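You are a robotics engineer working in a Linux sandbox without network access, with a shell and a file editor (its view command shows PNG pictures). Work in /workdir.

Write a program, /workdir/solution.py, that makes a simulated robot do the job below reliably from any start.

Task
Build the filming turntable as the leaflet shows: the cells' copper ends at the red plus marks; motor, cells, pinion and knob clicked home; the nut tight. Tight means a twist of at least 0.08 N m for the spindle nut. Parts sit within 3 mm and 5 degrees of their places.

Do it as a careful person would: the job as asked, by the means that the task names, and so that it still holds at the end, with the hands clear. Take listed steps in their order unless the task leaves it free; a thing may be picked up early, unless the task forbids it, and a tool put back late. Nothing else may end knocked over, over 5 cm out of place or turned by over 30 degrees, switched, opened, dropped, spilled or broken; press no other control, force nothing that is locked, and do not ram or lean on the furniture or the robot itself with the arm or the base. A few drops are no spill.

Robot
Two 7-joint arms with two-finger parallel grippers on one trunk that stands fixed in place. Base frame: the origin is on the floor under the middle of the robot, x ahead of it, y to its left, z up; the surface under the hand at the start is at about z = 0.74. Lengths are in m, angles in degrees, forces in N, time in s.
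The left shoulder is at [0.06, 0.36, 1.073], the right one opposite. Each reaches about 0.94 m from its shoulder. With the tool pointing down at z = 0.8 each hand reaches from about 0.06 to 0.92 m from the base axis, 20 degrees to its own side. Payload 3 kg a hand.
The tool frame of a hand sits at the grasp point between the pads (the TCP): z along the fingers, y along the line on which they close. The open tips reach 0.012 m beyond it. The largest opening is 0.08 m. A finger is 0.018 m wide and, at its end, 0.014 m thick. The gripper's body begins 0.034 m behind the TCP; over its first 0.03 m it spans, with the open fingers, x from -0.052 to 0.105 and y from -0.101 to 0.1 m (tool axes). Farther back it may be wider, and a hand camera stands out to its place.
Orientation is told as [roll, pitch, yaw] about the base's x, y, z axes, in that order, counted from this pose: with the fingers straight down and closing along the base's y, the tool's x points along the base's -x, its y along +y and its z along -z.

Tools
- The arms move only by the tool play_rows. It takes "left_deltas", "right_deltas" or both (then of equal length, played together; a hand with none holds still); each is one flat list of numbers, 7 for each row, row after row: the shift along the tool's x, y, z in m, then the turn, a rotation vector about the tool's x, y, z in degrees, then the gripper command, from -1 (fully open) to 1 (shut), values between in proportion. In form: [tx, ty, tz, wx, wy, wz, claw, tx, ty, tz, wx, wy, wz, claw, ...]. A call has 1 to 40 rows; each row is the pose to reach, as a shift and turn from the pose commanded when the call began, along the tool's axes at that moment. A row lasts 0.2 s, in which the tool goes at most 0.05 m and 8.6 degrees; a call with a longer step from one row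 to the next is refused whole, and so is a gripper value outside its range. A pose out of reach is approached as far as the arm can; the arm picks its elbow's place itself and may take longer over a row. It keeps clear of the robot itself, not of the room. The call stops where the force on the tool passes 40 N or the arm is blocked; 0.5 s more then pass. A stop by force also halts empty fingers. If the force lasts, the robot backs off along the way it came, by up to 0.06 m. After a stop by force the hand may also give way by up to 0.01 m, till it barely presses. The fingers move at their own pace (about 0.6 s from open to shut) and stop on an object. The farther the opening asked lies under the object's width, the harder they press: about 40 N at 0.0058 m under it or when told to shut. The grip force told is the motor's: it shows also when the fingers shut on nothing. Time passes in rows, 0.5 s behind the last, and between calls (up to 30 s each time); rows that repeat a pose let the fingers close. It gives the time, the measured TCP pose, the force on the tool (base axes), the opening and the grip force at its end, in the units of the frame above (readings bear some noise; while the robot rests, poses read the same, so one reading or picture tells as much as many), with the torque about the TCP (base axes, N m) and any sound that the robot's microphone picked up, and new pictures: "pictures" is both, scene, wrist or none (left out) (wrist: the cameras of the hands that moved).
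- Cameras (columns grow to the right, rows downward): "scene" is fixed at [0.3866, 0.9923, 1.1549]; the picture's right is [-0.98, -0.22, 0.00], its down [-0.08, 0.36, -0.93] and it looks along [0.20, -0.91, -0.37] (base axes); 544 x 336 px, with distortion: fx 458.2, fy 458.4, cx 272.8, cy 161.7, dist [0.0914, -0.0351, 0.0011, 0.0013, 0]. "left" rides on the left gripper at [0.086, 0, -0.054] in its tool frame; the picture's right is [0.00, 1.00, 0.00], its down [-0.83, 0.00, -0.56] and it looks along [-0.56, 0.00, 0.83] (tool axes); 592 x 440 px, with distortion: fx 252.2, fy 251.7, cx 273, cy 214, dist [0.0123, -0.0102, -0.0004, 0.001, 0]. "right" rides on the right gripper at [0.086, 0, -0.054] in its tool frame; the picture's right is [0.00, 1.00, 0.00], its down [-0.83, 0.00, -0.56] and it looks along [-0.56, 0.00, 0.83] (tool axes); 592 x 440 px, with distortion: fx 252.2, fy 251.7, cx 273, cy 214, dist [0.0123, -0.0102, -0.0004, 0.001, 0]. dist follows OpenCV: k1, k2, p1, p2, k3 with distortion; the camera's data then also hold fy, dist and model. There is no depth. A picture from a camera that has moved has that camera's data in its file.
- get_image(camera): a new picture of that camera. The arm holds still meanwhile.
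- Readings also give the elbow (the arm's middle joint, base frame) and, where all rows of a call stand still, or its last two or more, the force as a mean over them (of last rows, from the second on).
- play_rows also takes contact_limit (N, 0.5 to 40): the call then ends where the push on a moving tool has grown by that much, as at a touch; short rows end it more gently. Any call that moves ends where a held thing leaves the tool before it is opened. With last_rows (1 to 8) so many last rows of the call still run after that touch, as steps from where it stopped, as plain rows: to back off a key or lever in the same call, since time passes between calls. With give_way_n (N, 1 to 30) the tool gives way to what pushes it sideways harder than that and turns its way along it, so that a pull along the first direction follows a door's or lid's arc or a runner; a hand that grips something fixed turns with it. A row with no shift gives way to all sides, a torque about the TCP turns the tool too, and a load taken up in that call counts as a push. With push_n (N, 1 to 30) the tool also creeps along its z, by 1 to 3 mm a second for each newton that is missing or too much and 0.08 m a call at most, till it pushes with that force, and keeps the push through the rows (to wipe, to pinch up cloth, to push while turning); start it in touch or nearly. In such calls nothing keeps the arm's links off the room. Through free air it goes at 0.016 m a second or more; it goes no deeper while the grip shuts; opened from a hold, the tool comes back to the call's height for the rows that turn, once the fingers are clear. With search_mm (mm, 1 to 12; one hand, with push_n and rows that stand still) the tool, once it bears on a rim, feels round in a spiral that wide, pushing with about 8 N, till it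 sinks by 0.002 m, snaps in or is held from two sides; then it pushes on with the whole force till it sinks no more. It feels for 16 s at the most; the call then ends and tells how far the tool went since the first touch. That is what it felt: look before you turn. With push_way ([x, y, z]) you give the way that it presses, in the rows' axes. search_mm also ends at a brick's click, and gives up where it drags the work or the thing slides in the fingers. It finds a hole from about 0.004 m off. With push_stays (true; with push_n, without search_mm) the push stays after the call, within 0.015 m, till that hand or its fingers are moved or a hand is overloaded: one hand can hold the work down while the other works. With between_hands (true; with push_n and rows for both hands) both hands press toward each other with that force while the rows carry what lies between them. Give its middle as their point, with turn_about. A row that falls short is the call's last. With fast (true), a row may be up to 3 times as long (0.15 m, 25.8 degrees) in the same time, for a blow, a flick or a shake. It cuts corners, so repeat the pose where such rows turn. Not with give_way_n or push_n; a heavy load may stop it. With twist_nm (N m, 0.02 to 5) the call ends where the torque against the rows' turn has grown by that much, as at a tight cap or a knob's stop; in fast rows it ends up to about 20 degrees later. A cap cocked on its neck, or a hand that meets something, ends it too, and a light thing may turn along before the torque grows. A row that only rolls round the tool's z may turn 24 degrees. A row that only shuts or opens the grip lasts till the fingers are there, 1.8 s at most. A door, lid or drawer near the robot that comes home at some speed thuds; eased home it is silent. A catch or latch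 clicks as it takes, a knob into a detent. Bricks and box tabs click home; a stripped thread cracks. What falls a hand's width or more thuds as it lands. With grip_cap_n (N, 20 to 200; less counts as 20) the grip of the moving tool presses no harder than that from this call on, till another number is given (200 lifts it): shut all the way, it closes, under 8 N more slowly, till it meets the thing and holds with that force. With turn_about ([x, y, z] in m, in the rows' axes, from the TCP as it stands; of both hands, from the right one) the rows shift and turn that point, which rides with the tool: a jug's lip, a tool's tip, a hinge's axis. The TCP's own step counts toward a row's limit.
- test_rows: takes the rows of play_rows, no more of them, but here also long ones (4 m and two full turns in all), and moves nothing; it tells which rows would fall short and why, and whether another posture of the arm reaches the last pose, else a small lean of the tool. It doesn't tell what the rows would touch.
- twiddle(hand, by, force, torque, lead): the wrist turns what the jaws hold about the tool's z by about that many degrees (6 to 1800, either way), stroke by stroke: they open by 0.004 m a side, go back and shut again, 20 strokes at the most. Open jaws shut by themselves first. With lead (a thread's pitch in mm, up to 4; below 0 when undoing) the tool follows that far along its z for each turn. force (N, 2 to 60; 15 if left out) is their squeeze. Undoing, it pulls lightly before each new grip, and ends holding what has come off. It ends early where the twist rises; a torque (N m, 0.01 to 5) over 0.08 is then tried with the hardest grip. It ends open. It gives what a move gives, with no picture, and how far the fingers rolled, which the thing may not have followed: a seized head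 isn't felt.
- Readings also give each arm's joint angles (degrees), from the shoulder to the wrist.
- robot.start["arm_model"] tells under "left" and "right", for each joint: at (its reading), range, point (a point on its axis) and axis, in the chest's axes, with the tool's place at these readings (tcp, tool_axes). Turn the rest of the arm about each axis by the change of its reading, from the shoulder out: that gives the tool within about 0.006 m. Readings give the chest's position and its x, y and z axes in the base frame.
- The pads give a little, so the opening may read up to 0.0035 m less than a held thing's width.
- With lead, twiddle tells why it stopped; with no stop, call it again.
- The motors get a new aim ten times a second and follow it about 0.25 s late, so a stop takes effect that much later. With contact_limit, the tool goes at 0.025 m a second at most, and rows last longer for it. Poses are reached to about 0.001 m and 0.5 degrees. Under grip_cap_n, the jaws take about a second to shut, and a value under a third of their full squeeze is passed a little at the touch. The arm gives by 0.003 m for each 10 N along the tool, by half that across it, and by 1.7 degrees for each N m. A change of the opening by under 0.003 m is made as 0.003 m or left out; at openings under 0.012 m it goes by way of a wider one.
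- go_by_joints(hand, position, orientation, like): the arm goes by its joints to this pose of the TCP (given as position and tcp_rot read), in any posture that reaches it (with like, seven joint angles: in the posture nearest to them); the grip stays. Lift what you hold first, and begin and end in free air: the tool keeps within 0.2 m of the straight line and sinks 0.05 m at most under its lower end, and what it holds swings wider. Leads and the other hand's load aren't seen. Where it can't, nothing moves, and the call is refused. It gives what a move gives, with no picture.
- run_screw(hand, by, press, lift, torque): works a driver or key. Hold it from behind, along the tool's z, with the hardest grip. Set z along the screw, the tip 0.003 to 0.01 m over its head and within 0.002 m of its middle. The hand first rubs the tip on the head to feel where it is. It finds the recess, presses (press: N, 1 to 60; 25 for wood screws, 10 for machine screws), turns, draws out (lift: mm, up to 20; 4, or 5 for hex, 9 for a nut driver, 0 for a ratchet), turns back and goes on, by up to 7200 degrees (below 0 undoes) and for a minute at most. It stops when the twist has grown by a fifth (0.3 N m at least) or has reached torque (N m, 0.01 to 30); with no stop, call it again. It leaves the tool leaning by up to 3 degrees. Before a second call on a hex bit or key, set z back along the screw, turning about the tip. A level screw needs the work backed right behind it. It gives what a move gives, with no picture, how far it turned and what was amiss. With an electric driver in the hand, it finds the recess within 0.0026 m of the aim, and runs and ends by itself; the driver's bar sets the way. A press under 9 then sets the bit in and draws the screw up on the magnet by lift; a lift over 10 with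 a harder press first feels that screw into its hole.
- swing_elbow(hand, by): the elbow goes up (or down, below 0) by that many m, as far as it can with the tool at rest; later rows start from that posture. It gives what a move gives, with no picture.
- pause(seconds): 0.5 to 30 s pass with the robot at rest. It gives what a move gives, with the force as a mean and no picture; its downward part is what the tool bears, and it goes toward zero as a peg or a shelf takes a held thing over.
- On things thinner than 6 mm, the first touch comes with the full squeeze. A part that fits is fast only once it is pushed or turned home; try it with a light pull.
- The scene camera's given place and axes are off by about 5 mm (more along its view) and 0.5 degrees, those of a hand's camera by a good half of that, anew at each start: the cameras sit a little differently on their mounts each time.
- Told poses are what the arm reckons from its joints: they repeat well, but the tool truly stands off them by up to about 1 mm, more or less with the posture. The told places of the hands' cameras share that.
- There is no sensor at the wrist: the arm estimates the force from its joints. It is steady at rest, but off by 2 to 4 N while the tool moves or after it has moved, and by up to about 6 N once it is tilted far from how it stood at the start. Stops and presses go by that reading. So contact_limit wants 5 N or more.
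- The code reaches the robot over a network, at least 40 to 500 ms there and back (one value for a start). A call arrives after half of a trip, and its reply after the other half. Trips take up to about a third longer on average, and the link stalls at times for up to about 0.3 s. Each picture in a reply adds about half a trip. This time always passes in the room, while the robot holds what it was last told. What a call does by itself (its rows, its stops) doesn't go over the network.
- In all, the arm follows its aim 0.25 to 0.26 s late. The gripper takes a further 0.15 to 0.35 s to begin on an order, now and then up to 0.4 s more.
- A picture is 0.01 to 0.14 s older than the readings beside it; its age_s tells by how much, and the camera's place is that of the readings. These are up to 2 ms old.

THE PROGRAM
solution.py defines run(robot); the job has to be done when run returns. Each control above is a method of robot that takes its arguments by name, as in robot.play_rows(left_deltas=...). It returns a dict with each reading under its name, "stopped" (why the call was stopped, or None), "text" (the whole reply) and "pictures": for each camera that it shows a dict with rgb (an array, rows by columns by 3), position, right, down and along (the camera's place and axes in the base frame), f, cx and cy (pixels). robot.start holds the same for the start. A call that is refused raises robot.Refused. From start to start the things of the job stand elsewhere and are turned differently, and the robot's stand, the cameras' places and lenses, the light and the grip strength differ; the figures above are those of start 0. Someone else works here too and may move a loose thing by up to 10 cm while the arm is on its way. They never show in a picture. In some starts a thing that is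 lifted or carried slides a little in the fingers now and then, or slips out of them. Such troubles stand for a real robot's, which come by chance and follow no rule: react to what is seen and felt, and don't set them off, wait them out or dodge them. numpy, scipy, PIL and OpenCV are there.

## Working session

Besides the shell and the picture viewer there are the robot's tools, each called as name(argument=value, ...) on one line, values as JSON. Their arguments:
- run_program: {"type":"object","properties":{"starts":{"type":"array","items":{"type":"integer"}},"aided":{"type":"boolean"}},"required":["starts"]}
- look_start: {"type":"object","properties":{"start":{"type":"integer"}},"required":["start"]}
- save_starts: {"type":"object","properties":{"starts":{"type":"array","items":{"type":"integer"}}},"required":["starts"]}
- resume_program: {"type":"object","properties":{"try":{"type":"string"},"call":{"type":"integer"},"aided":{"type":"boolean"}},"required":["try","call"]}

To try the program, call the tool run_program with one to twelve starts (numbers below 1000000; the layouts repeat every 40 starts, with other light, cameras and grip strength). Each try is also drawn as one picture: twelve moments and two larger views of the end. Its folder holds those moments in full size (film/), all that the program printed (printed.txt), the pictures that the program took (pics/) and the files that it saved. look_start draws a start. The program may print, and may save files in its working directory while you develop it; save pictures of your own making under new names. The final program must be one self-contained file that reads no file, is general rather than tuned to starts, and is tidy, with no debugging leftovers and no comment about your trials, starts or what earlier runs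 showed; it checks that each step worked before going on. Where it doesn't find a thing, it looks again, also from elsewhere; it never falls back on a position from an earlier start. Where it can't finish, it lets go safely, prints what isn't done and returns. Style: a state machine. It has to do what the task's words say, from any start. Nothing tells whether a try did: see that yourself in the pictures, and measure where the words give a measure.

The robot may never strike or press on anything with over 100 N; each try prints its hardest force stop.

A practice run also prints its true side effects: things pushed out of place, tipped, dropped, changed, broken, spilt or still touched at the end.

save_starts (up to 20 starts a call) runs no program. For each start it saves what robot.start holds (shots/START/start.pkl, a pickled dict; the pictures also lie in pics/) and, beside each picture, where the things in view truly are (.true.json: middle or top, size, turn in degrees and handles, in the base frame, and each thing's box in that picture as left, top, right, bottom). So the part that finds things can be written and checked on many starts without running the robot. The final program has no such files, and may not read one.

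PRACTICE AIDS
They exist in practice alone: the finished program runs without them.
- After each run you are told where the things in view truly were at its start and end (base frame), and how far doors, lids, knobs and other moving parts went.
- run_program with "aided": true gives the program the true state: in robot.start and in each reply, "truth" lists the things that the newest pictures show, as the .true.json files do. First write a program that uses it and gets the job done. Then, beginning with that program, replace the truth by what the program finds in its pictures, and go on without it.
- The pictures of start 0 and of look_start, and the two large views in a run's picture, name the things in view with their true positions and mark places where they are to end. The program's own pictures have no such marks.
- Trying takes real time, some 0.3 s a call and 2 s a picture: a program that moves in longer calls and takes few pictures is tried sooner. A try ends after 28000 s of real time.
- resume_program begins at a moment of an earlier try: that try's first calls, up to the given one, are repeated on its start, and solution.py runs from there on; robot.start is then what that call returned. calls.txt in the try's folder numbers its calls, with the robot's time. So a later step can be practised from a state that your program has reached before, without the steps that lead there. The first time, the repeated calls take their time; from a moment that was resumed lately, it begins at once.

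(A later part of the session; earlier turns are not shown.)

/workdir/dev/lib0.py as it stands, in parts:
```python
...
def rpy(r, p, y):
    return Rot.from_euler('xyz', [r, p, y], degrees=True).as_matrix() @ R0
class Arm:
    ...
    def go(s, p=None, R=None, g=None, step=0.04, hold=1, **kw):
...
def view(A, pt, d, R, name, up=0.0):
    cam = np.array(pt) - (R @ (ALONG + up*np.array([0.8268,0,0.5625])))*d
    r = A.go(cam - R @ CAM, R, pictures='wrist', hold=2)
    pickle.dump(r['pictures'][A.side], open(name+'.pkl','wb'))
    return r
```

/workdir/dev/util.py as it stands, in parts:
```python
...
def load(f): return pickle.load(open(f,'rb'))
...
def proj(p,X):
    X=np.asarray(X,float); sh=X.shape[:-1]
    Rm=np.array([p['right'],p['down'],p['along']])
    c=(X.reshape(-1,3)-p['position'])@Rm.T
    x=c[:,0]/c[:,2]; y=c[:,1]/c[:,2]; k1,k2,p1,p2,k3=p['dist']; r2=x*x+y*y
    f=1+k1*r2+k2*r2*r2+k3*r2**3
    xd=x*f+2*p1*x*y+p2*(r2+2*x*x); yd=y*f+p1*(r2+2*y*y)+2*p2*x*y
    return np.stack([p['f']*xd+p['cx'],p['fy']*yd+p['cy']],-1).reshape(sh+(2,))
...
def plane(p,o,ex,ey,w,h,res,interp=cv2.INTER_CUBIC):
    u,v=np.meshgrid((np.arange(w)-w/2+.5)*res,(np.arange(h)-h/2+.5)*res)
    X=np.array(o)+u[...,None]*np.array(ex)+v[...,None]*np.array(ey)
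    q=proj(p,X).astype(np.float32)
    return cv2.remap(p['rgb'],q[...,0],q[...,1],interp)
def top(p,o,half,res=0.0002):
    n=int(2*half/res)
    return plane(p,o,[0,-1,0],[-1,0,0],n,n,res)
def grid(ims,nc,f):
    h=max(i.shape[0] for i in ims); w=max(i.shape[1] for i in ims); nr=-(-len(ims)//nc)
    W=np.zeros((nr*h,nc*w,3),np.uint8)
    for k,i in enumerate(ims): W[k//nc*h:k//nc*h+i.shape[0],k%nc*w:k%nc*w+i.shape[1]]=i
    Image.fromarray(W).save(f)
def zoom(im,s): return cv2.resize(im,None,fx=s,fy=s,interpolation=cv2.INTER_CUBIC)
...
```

View /workdir/tmp/a.png

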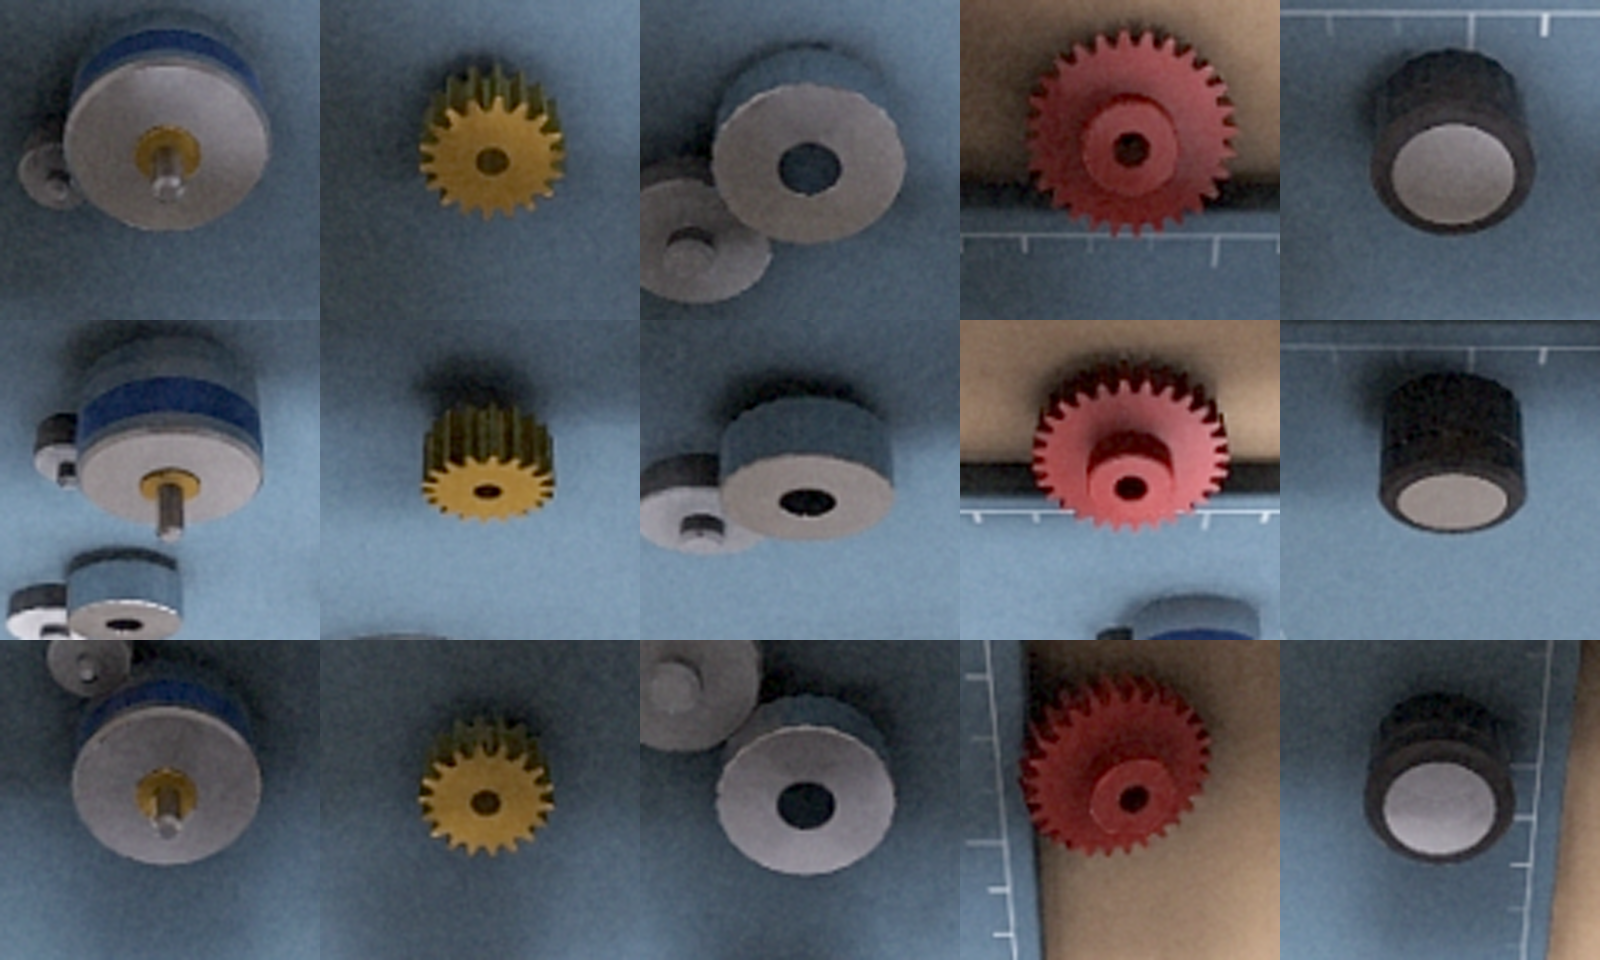

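View /workdir/tmp/b.png

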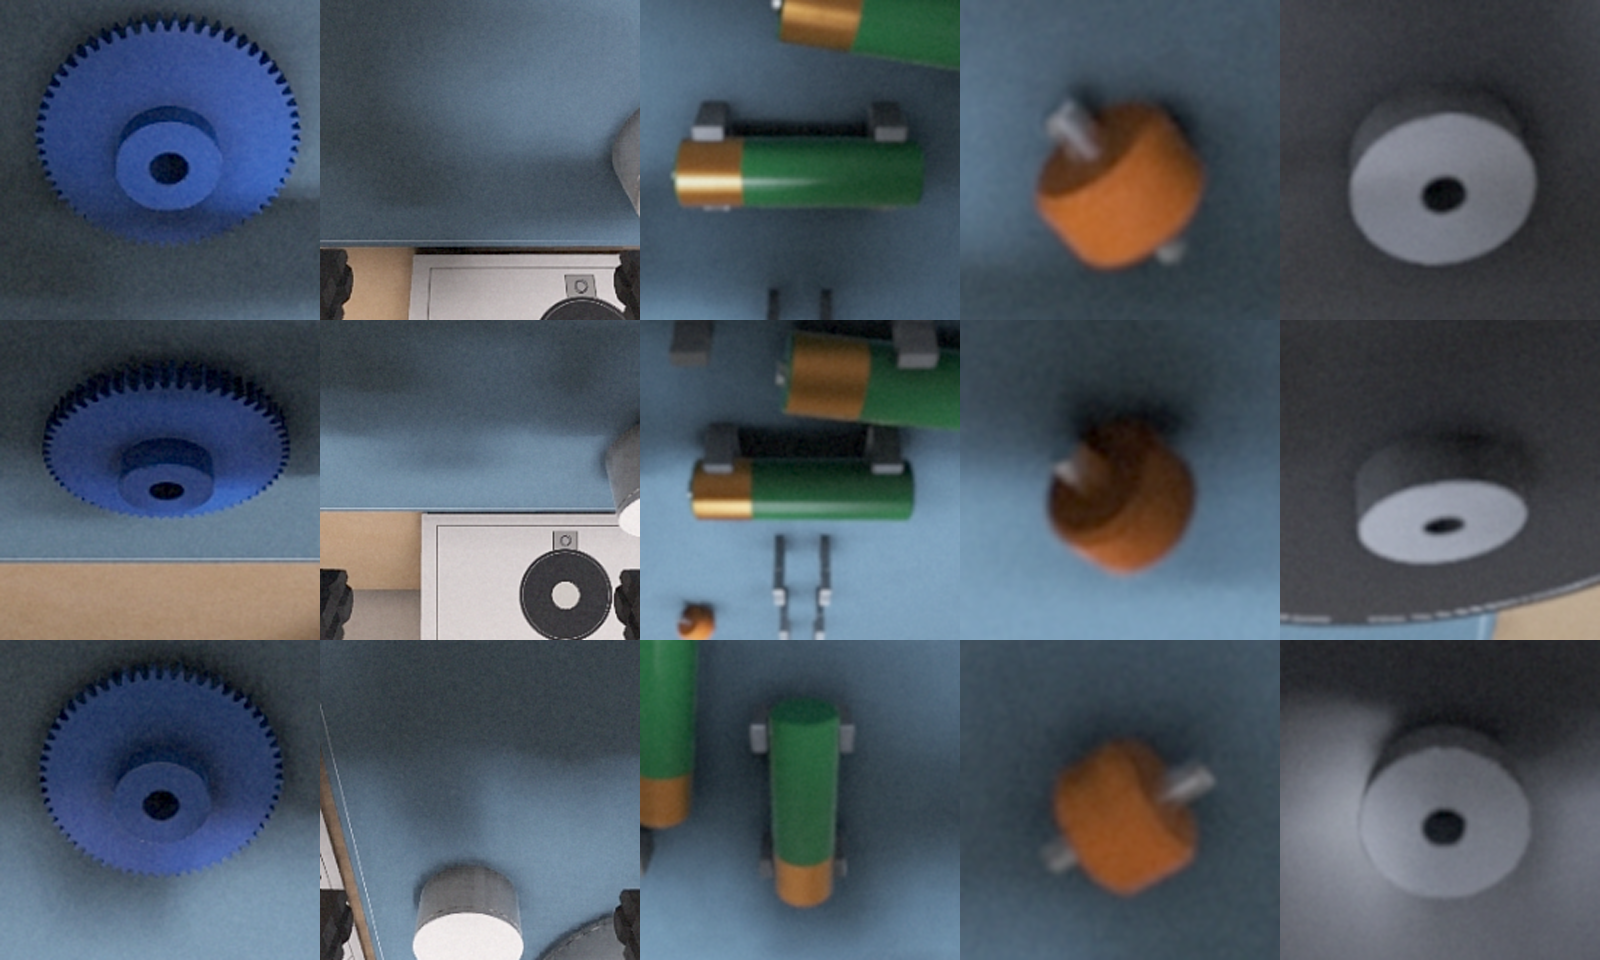

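```bash
cd /workdir; python3 - <<'E'
import sys; sys.path.insert(0,'dev')
from util import *
g=lambda a:(255*(a/255.)**0.8).astype(np.uint8)
ims=[]
for n,box in [('h1',(110,90,430,330)),('h5',(110,90,430,330)),('h9',(110,90,430,330)),('k0',(190,150,360,280))]:
    p=load(f'runs/006_start5/{n}.pkl')
    a=p['rgb'][box[1]:box[3],box[0]:box[2]]
    ims.append(zoom(g(a),900/a.shape[1]))
grid(ims,2,'tmp/a.png')
E
```

```text
(no output)
```

View /workdir/tmp/a.png

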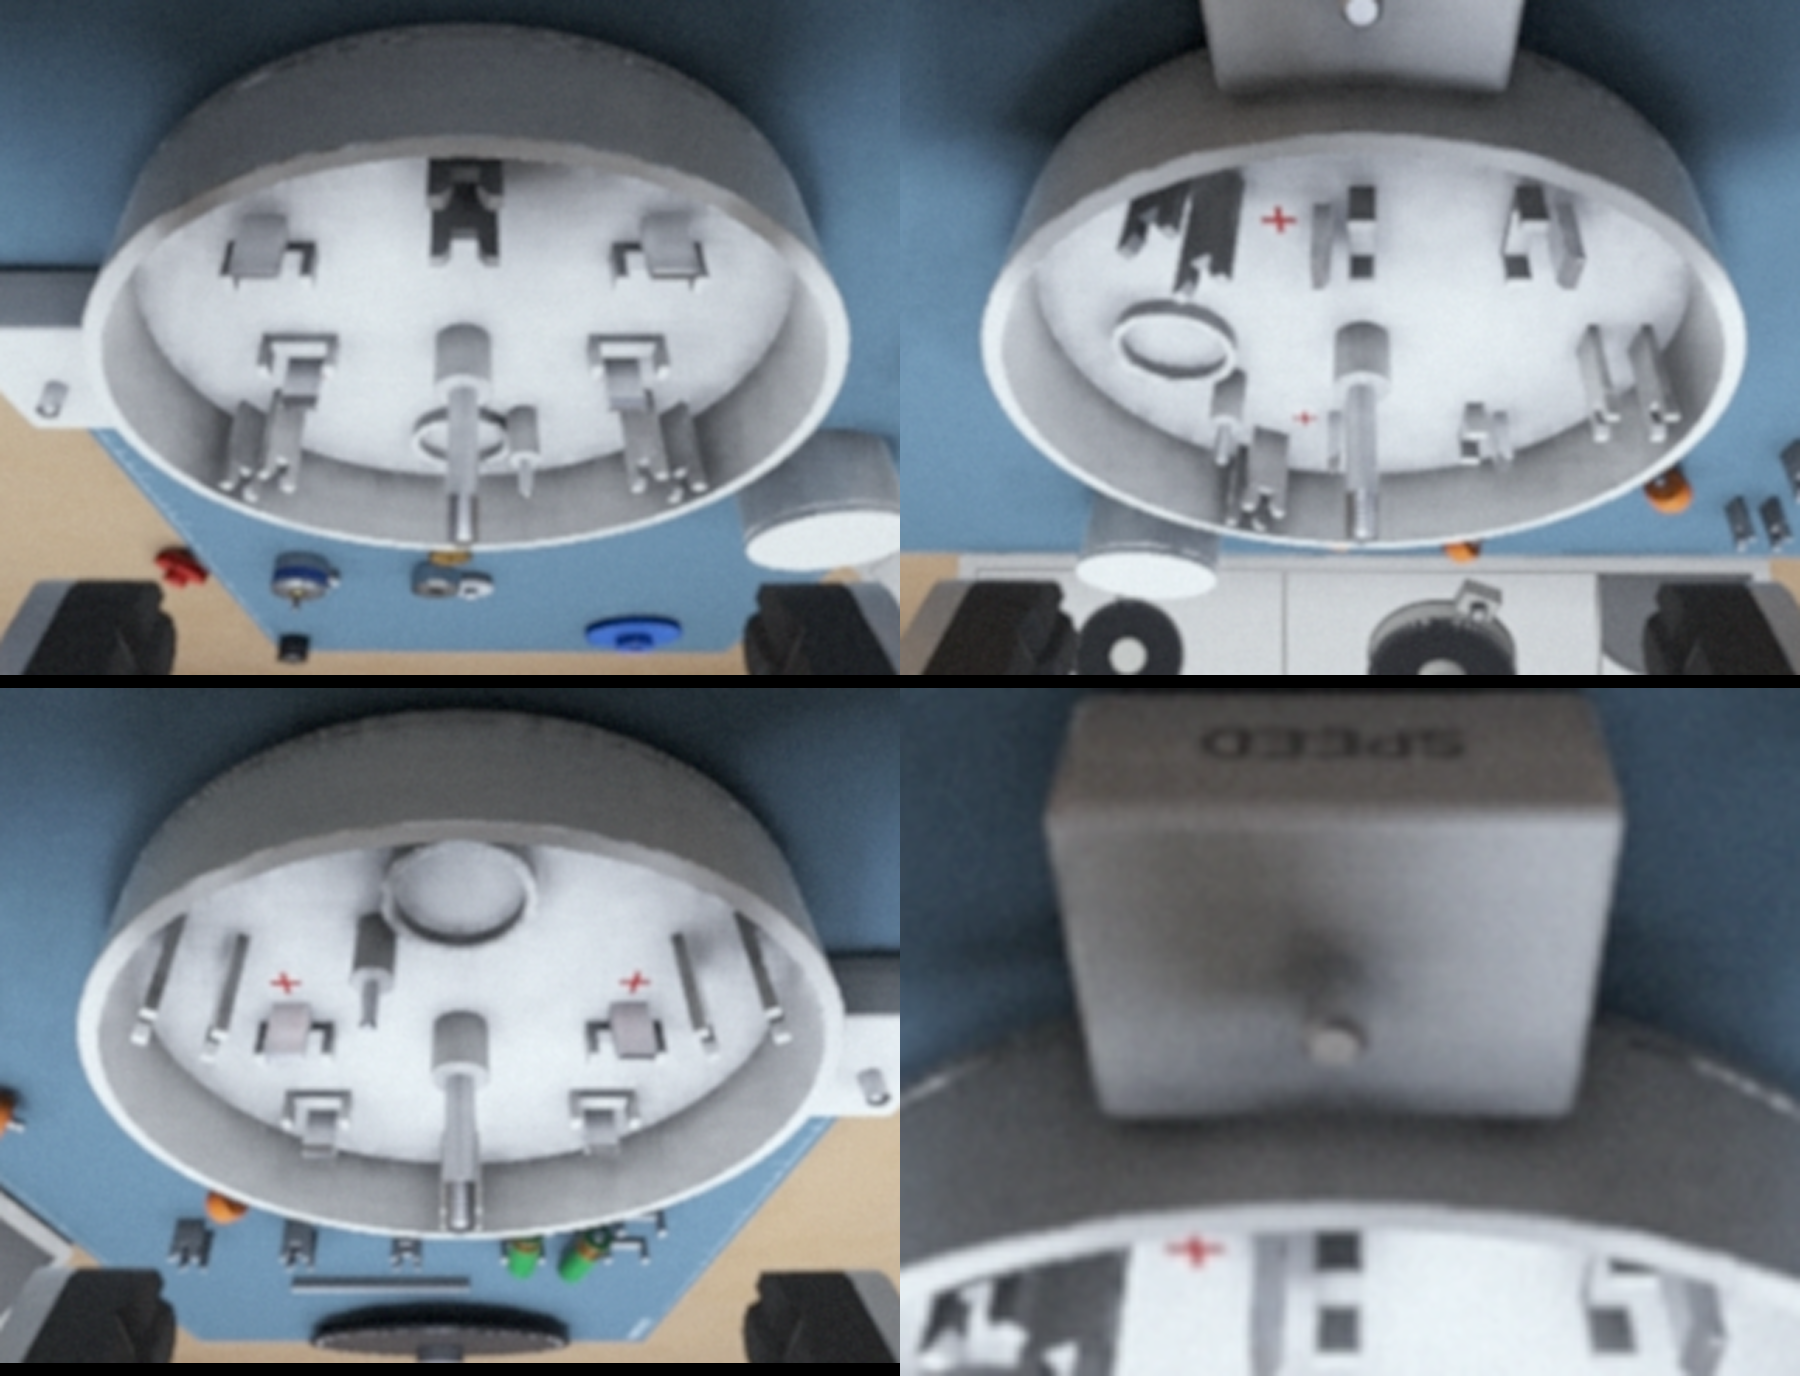

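```bash
cd /workdir; sed -i "s/    pickle.dump(r\['pictures'\]\[A.side\], open(name+'.pkl','wb'))/    pic=dict(r['pictures'][A.side]); pic['tcp'],pic['R']=A.meas(); pic['width']=r[A.side+'_gripper_width']; pickle.dump(pic, open(name+'.pkl','wb'))/" dev/lib0.py; cat dev/lib0.py > solution.py; cat >> solution.py <<'E'
def run(robot):
    L = Arm(robot, 'left'); Rr = Arm(robot, 'right')
    L.go([0.45, 0.55, 1.05])
    h = np.array([0.625, 0.095, 0.76])
    Rr.go([0.6,0.0,0.92], rpy(0,0,0))
    k=0
    for yaw in (-70,-30,0,45,90,135,180):
        for pitch in (0,30):
            view(Rr, h, 0.165, rpy(0, pitch, yaw), f'h{k}'); k+=1
    Rr.go([0.6,0.05,0.9], rpy(0,0,90))
    for i,(dx,dy) in enumerate([(-0.046,0.018),(0.046,0.018),(0,-0.05),(0,0.068),(-0.059,-0.034),(0.059,-0.034),(-0.108,0)]):
        for yaw in (0,90):
            view(Rr, h+[dx,dy,0.01], 0.13, rpy(0, 10, yaw), f'c{i}_{yaw}')
    Rr.go([0.6,-0.1,0.9], rpy(0,0,0))
    for i,g in enumerate((-1,-0.5,0,0.5,1)):
        Rr.go(g=g, hold=4)
        view(Rr, [0.6,-0.15,0.75], 0.2, rpy(0,0,0), f'f{i}')
        print(g, Rr.r['right_gripper_width'])
    Rr.go([0.6,-0.1,0.9], g=-1)
    for i,y in enumerate((-0.2,-0.05,0.1,0.25)):
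        view(Rr, [0.66,y,0.75], 0.27, rpy(0,30,0), f'b{i}')
E
```

```text
(no output)
```

run_program(starts=[5])

```text
start 5: the program ran to its end; ended at 105 s after 47 calls; force stops 0; side effects: none; picture: runs/007_start5/film.png
truly, at the start (base frame, m): small gear middle [0.476, -0.119, 0.75], turned 140.0 degrees; large gear middle [0.737, -0.23, 0.755], turned -82.0 degrees; orange roller middle [0.721, 0.213, 0.756], turned -145.0 degrees; orange roller middle [0.781, 0.141, 0.756], turned -48.0 degrees; orange roller middle [0.765, 0.085, 0.756], turned -103.0 degrees; black platter middle [0.64, 0.475, 0.759], turned 44.0 degrees; display plinth middle [0.75, -0.077, 0.764], turned 171.0 degrees; gear motor middle [0.544, -0.103, 0.761], turned -167.0 degrees; green cell middle [0.564, 0.281, 0.755], turned -99.0 degrees; green cell middle [0.595, 0.26, 0.759], turned -90.0 degrees; brass pinion middle [0.62, -0.055, 0.759], turned -90.0 degrees; speed knob middle [0.511, -0.258, 0.756], turned 28.0 degrees; spindle nut middle [0.612, -0.112, 0.754], turned -98.0 degrees; turntable housing middle [0.607, 0.095, 0.78], turned -90.0 degrees; blue kit board middle [0.655, 0.095, 0.753], turned -90.0 degrees; turntable leaflet middle [0.925, 0.095, 0.873], turned -90.0 degrees
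truly, at the end (base frame, m): small gear middle [0.476, -0.119, 0.75], turned 141.0 degrees; large gear middle [0.737, -0.229, 0.755], turned -82.0 degrees; orange roller middle [0.721, 0.214, 0.756], turned -145.0 degrees; orange roller middle [0.781, 0.142, 0.756], turned -48.0 degrees; orange roller middle [0.765, 0.086, 0.756], turned -103.0 degrees; black platter middle [0.64, 0.475, 0.759], turned 44.0 degrees; display plinth middle [0.75, -0.076, 0.764], turned 171.0 degrees; gear motor middle [0.544, -0.103, 0.761], turned -167.0 degrees; green cell middle [0.564, 0.282, 0.755], turned -99.0 degrees; green cell middle [0.595, 0.261, 0.759], turned -90.0 degrees; brass pinion middle [0.62, -0.054, 0.759], turned -90.0 degrees; speed knob middle [0.511, -0.257, 0.756], turned 28.0 degrees; spindle nut middle [0.612, -0.112, 0.754], turned -98.0 degrees; blue kit board middle [0.655, 0.096, 0.753], turned -90.0 degrees; turntable housing middle [0.615, 0.136, 0.78], turned -76.0 degrees; turntable leaflet middle [0.925, 0.095, 0.873], turned -90.0 degrees
STOP None ['right hand out of reach, approached as far as the arm can: row 4 (row 4: the arm is stretched; short by 0.013 m and 9.0 degrees)', "right joints allow a turn about the tool's z of: [80.0, -250.0]"]
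STOP None ['right hand out of reach, approached as far as the arm can: row 3 (row 3: the arm is stretched; short by 0.008 m and 6.0 degrees)', "right joints allow a turn about the tool's z of: [120.0, -210.0]"]
STOP None ['right hand out of reach, approached as far as the arm can: row 4 (row 4: the arm is stretched; short by 0.007 m and 5.0 degrees)', "right joints allow a turn about the tool's z of: [160.0, -170.0]"]
STOP None ['right hand out of reach, approached as far as the arm can: row 10 (row 10: the arm is stretched; short by 0.007 m and 4.0 degrees)', "right joints allow a turn about the tool's z of: [100.0, -230.0]"]
STOP None ['right hand out of reach, approached as far as the arm can: row 1 (row 1: the arm is stretched; short by 0.002 m and 4.0 degrees)', "right joints allow a turn about the tool's z of: [100.0, -230.0]"]
STOP None ['right hand out of reach, approached as far as the arm can: row 11 (row 11: the arm is stretched; short by 0.006 m and 4.0 degrees)', "right joints allow a turn about the tool's z of: [90.0, -240.0]"]
STOP None ['right hand out of reach, approached as far as the arm can: row 1 (row 1: the arm is stretched; short by 0.003 m and 4.0 degrees)', "right joints allow a turn about the tool's z of: [90.0, -240.0]"]
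-1 0.08
-0.5 0.06
0 0.04
0.5 0.02
1 0.0
STOP None ['right hand out of reach, approached as far as the arm can: row 1 (row 1: the arm is stretched; short by 0.029 m and 0.0 degrees)', "right joints allow a turn about the tool's z of: [90.0, -240.0]"]
STOP None ['right hand out of reach, approached as far as the arm can: row 1 (row 1: the arm is stretched; short by 0.034 m and 0.0 degrees)', "right joints allow a turn about the tool's z of: [90.0, -240.0]"]
```

```bash
cd /workdir; python3 - <<'E'
import sys; sys.path.insert(0,'dev')
from util import *
ims=[]
for k in range(14):
    p=load(f'runs/007_start5/h{k}.pkl')
    im=top(p,[0.625,0.095,0.78],0.14,0.001).copy()
    cv2.circle(im,(140,140),90,(255,0,0),1); cv2.putText(im,f"{k} {np.round(p['tcp'],3)}",(2,12),0,0.4,(255,255,0))
    ims.append(im)
grid(ims,5,'tmp/a.png')
E
```

```text
(no output)
```

View /workdir/tmp/a.png

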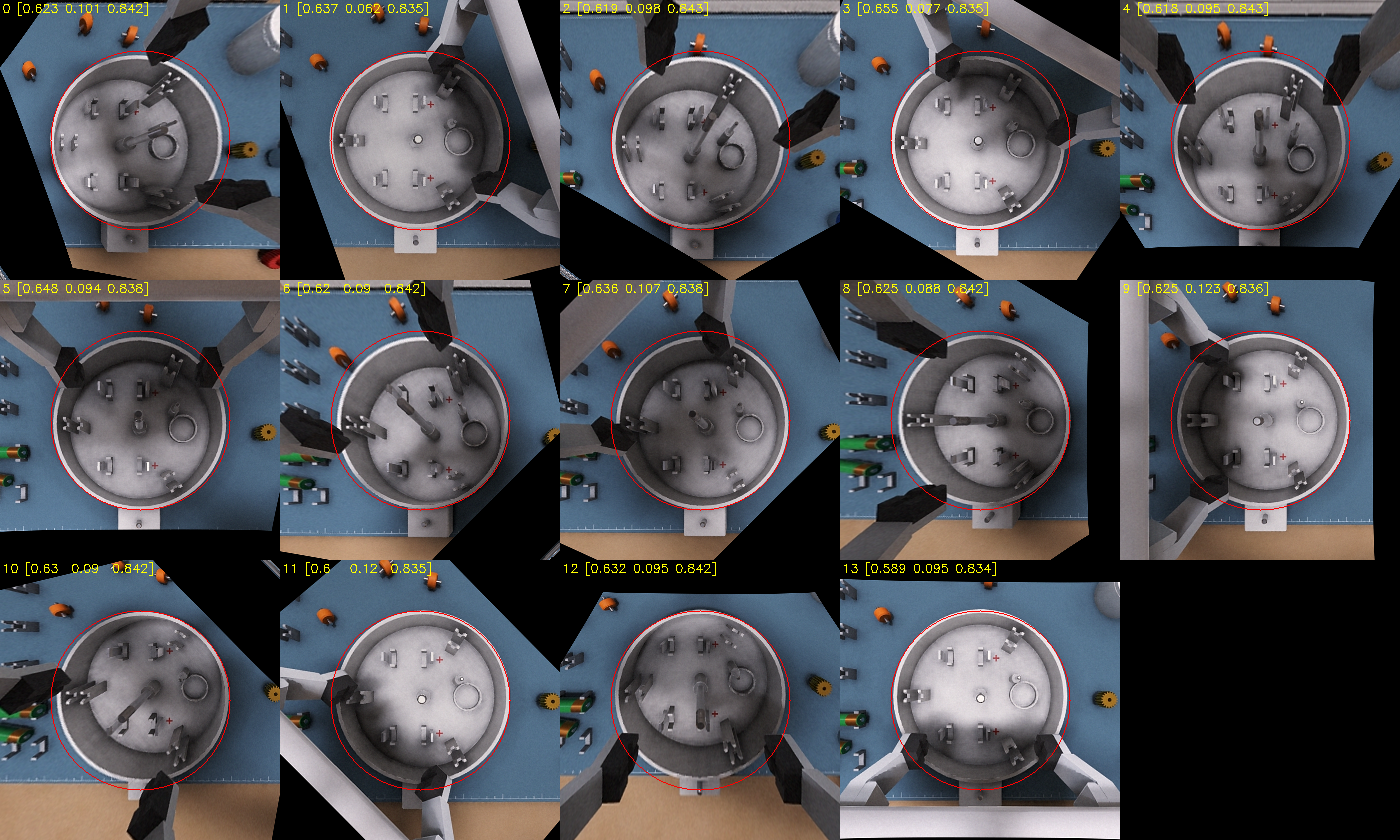

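```bash
cd /workdir; cat > dev/fit0.py <<'E'
import sys; sys.path.insert(0,'dev')
from util import *
from scipy.optimize import least_squares
from scipy.spatial.transform import Rotation as Rot
from scipy import ndimage as ndi
def corr(p,c):
    q=dict(p); Rm=np.array([p['right'],p['down'],p['along']]).T
    u,s,vt=np.linalg.svd(Rm); Rm=u@vt
    q['position']=p['position']+Rm@c[:3]; R2=Rm@Rot.from_rotvec(c[3:6]).as_matrix()
    q['right'],q['down'],q['along']=R2.T; return q
def circ(c,r,z,a): return np.stack([c[0]+r*np.cos(a),c[1]+r*np.sin(a),z+0*a],-1)
def search(img,uv,n,w,sign=0):
    t=np.arange(-w-1,w+1.01,0.25)
    P=uv[:,None]+t[None,:,None]*n[:,None]
    v=ndi.map_coordinates(img,[P[...,1],P[...,0]],order=1,mode='nearest')
    g=v[:,8:]-v[:,:-8]; g=np.abs(g) if sign==0 else g*sign
    k=g.argmax(1); k=np.clip(k,1,g.shape[1]-2); i=np.arange(len(k))
    a,b,c=g[i,k-1],g[i,k],g[i,k+1]; d=0.5*(a-c)/np.minimum(a-2*b+c,-1e-6)
    return t[4:-4][k]+0.25*np.clip(d,-1,1), b
def plus(p):
    a=cv2.GaussianBlur(p['rgb'].astype(np.float32),(0,0),1.0); return (a[...,0]-a[...,1])/(a[...,1]+10)
if __name__=='__main__':
  for run,N in (('007',14),('006',11)):
    P=[load(f'runs/{run}_start5/h{k}.pkl') for k in range(N)]
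    G=[cv2.GaussianBlur(np.log(p['rgb'][...,0].astype(np.float32)+10),(0,0),0.7) for p in P]
    x=np.array([0,0,0,0,0,0,0.625,0.095,0.784,0.09,0.087,0.046,-0.019,0.752])
    a=np.linspace(0,2*np.pi,180,endpoint=False)
    for it,w in enumerate((8,6,4,3,2,2)):
        obs=[];pl=[]
        for p,g in zip(P,G):
            q=corr(p,x[:6])
            for j,sg in ((9,-1),(10,1)):
                if j==10 and it<3: continue
                uv=proj(q,circ(x[6:8],x[j],x[8],a)); n=np.roll(uv,-1,0)-np.roll(uv,1,0); n=np.stack([n[:,1],-n[:,0]],1); n/=np.linalg.norm(n,axis=1,keepdims=True)
                n*=np.sign(np.sum(n*(uv-uv.mean(0)),1))[:,None]
                d,s=search(g,uv,n,w,sg); ok=(s>0.15)&(uv[:,1]<280)&(uv[:,1]>3)&(abs(d)<w-.3)
                obs.append((p,j,a[ok],(uv+d[:,None]*n)[ok],n[ok]))
            r=plus(p)
            for sx in (-1,1):
                uv=proj(q,[x[6]+sx*x[11],x[7]+x[12],x[13]]); u,v=np.round(uv).astype(int); h=11
                W=r[v-h:v+h+1,u-h:u+h+1]; W=np.clip(W-np.median(W)-0.08,0,None)
                if W.sum()>4:
                    yy,xx=np.mgrid[-h:h+1,-h:h+1]; pl.append((p,sx,np.array([u+(W*xx).sum()/W.sum(),v+(W*yy).sum()/W.sum()])))
        def res(x):
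            o=[np.sum((proj(corr(p,x[:6]),circ(x[6:8],x[j],x[8],aa))-uv)*n,1) for p,j,aa,uv,n in obs]
            o+=[2*(proj(corr(p,x[:6]),[x[6]+sx*x[11],x[7]+x[12],x[13]])-uv) for p,sx,uv in pl]
            o.append([(x[10]-0.087)*10])
            return np.concatenate(o)
        s=least_squares(res,x,loss='cauchy',f_scale=0.5,x_scale=1e-3); x=s.x
    print(np.round(x*1000,2),np.median(abs(s.fun)),len(pl))
    np.save(f'tmp/x{run}.npy',x)
E
python3 dev/fit0.py
```

```text
[ -1.85   5.35 -26.55   4.62   6.51  -1.57 625.11  95.12 784.79 100.2
  84.97  50.11 -21.22 754.03] 0.19740971982176228 26
[ 5.8000e-01 -1.2400e+00  4.2100e+00 -2.2100e+00 -5.2500e+00  1.2400e+00
  6.2591e+02  9.5050e+01  7.8226e+02  9.0650e+01  8.6370e+01  4.5280e+01
 -1.9120e+01  7.5450e+02] 0.33627686069389856 12
```

```bash
cd /workdir; sed -i 's/0.625,0.095,0.784,0.09,0.087,/0.625,0.095,0.778,0.089,0.0855,/; s/o.append(\[(x\[10\]-0.087)\*10\])/o.append([(x[10]-0.0855)*10]); o.append(x[:3]*1000*(3 if it<3 else 0.3))/' dev/fit0.py; python3 dev/fit0.py; python3 - <<'E'
import sys; sys.path.insert(0,'dev')
from fit0 import *
x=np.load('tmp/x007.npy')
ims=[]
for k in (4,13):
    p=corr(load(f'runs/007_start5/h{k}.pkl'),x[:6]); im=zoom(p['rgb'][20:380,90:460],2.5).copy()
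    for j in (9,10):
        for u in proj(p,circ(x[6:8],x[j],x[8],np.linspace(0,6.28,100))):
            cv2.circle(im,tuple(np.round(((u-[90,20])+.5)*2.5-.5).astype(int)),1,(255,0,0),-1)
    ims.append(im)
grid(ims,2,'tmp/a.png')
E
```

```text
[ -1.82   5.32 -25.75   4.55   6.42  -1.57 625.11  95.11 784.67  99.78
  84.44  49.9  -21.13 754.05] 0.20360305900733328 26
[ 5.8000e-01 -1.2300e+00  4.1700e+00 -2.2000e+00 -5.2400e+00  1.2100e+00
  6.2591e+02  9.5050e+01  7.8228e+02  9.0660e+01  8.6380e+01  4.5290e+01
 -1.9130e+01  7.5452e+02] 0.33933983387061034 12
```

View /workdir/tmp/a.png

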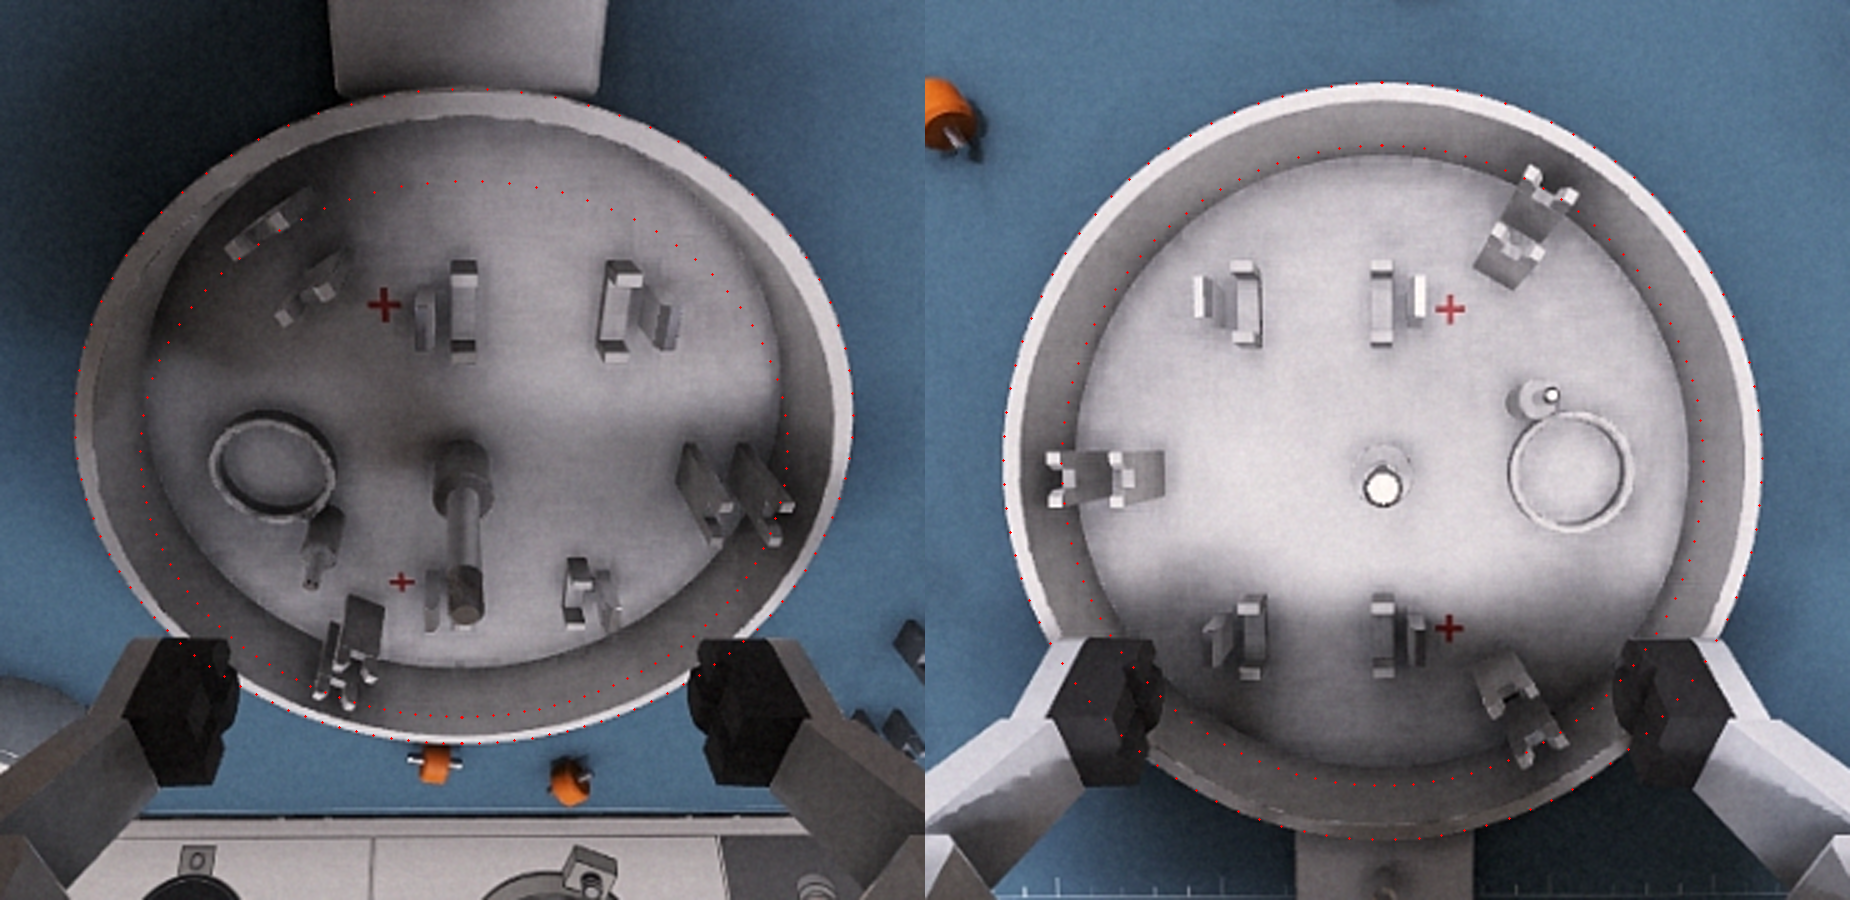

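```bash
cd /workdir; sed -i 's/o.append(\[(x\[10\]-0.0855)\*10\]);/o.append([(x[10]-0.087)*10]); o+=[[(x[9]-0.09)*3e3]*300];/; s/0.778,0.089,0.0855/0.78,0.09,0.087/' dev/fit0.py; python3 dev/fit0.py; cat > dev/meas.py <<'E'
import sys; sys.path.insert(0,'dev')
from fit0 import *
def gridded(p,o,ex,ey,half,res,lab='',gam=True):
    w,h=int(2*half[0]/res),int(2*half[1]/res)
    im=plane(p,o,ex,ey,w,h,res).astype(np.float32)
    lo,hi=np.percentile(im,[0.5,99.8]); im=np.clip((im-lo)/(hi-lo)*255,0,255).astype(np.uint8).copy()
    for k in range(-200,201,5):
        u=int(round(w/2-.5+k*1e-3/res)); v=int(round(h/2-.5+k*1e-3/res))
        for j in range(-200,201,5):
            vv=int(round(h/2-.5+j*1e-3/res))
            if 0<=u<w and 0<=vv<h: cv2.circle(im,(u,vv),2 if j==0 or k==0 else 1,(255,0,0) if (j%10==0 and k%10==0) else (0,160,255),-1)
    cv2.putText(im,lab,(2,14),0,0.5,(0,255,0))
    return im
E
python3 - <<'E'
import sys; sys.path.insert(0,'dev')
from meas import *
x=np.load('tmp/x007.npy')
H=np.array([x[6],x[7],0.748])
P=[corr(load(f'runs/007_start5/h{k}.pkl'),x[:6]) for k in range(14)]
# pairs of pixel picks are triangulated
ims=[]
for k in (13,9,4,8):
    im=zoom(P[k]['rgb'][70:340,130:420],3.2).copy()
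    ims.append(im)
np.save('tmp/H.npy',H)
# median top views at several heights
for nm,z in (('a',0.0045),):
    out=[]
    for z in (0.005,0.009,0.017,0.035):
        S=[]
        for p in P:
            a=plane(p,H+[0,0,z],[0,-1,0],[-1,0,0],900,900,0.0002).astype(np.float32).mean(2)+5
            S.append(np.log(a)-cv2.GaussianBlur(np.log(a),(0,0),25))
        m=np.median(S,0); im=np.clip(128+m*350,0,255).astype(np.uint8); im=np.dstack([im]*3)
        for i in range(0,900,50):
            for j in range(0,900,50): cv2.circle(im,(i,j),1 if i!=450 and j!=450 else 2,(255,0,0),-1)
        cv2.putText(im,str(z),(2,14),0,0.5,(0,255,0)); out.append(im)
grid(out,2,'tmp/a.png')
E
```

```text
[ -1.72   4.54  -6.78   3.21   6.73  -1.81 625.11  95.03 781.98  90.
  86.04  45.01 -19.07 754.38] 0.19174621981248738 26
[ 5.5000e-01 -1.3200e+00  5.6700e+00 -1.1900e+00 -5.1000e+00  1.2000e+00
  6.2591e+02  9.5050e+01  7.8174e+02  9.0000e+01  8.5760e+01  4.4970e+01
 -1.8990e+01  7.5407e+02] 0.2924019518064511 12
```

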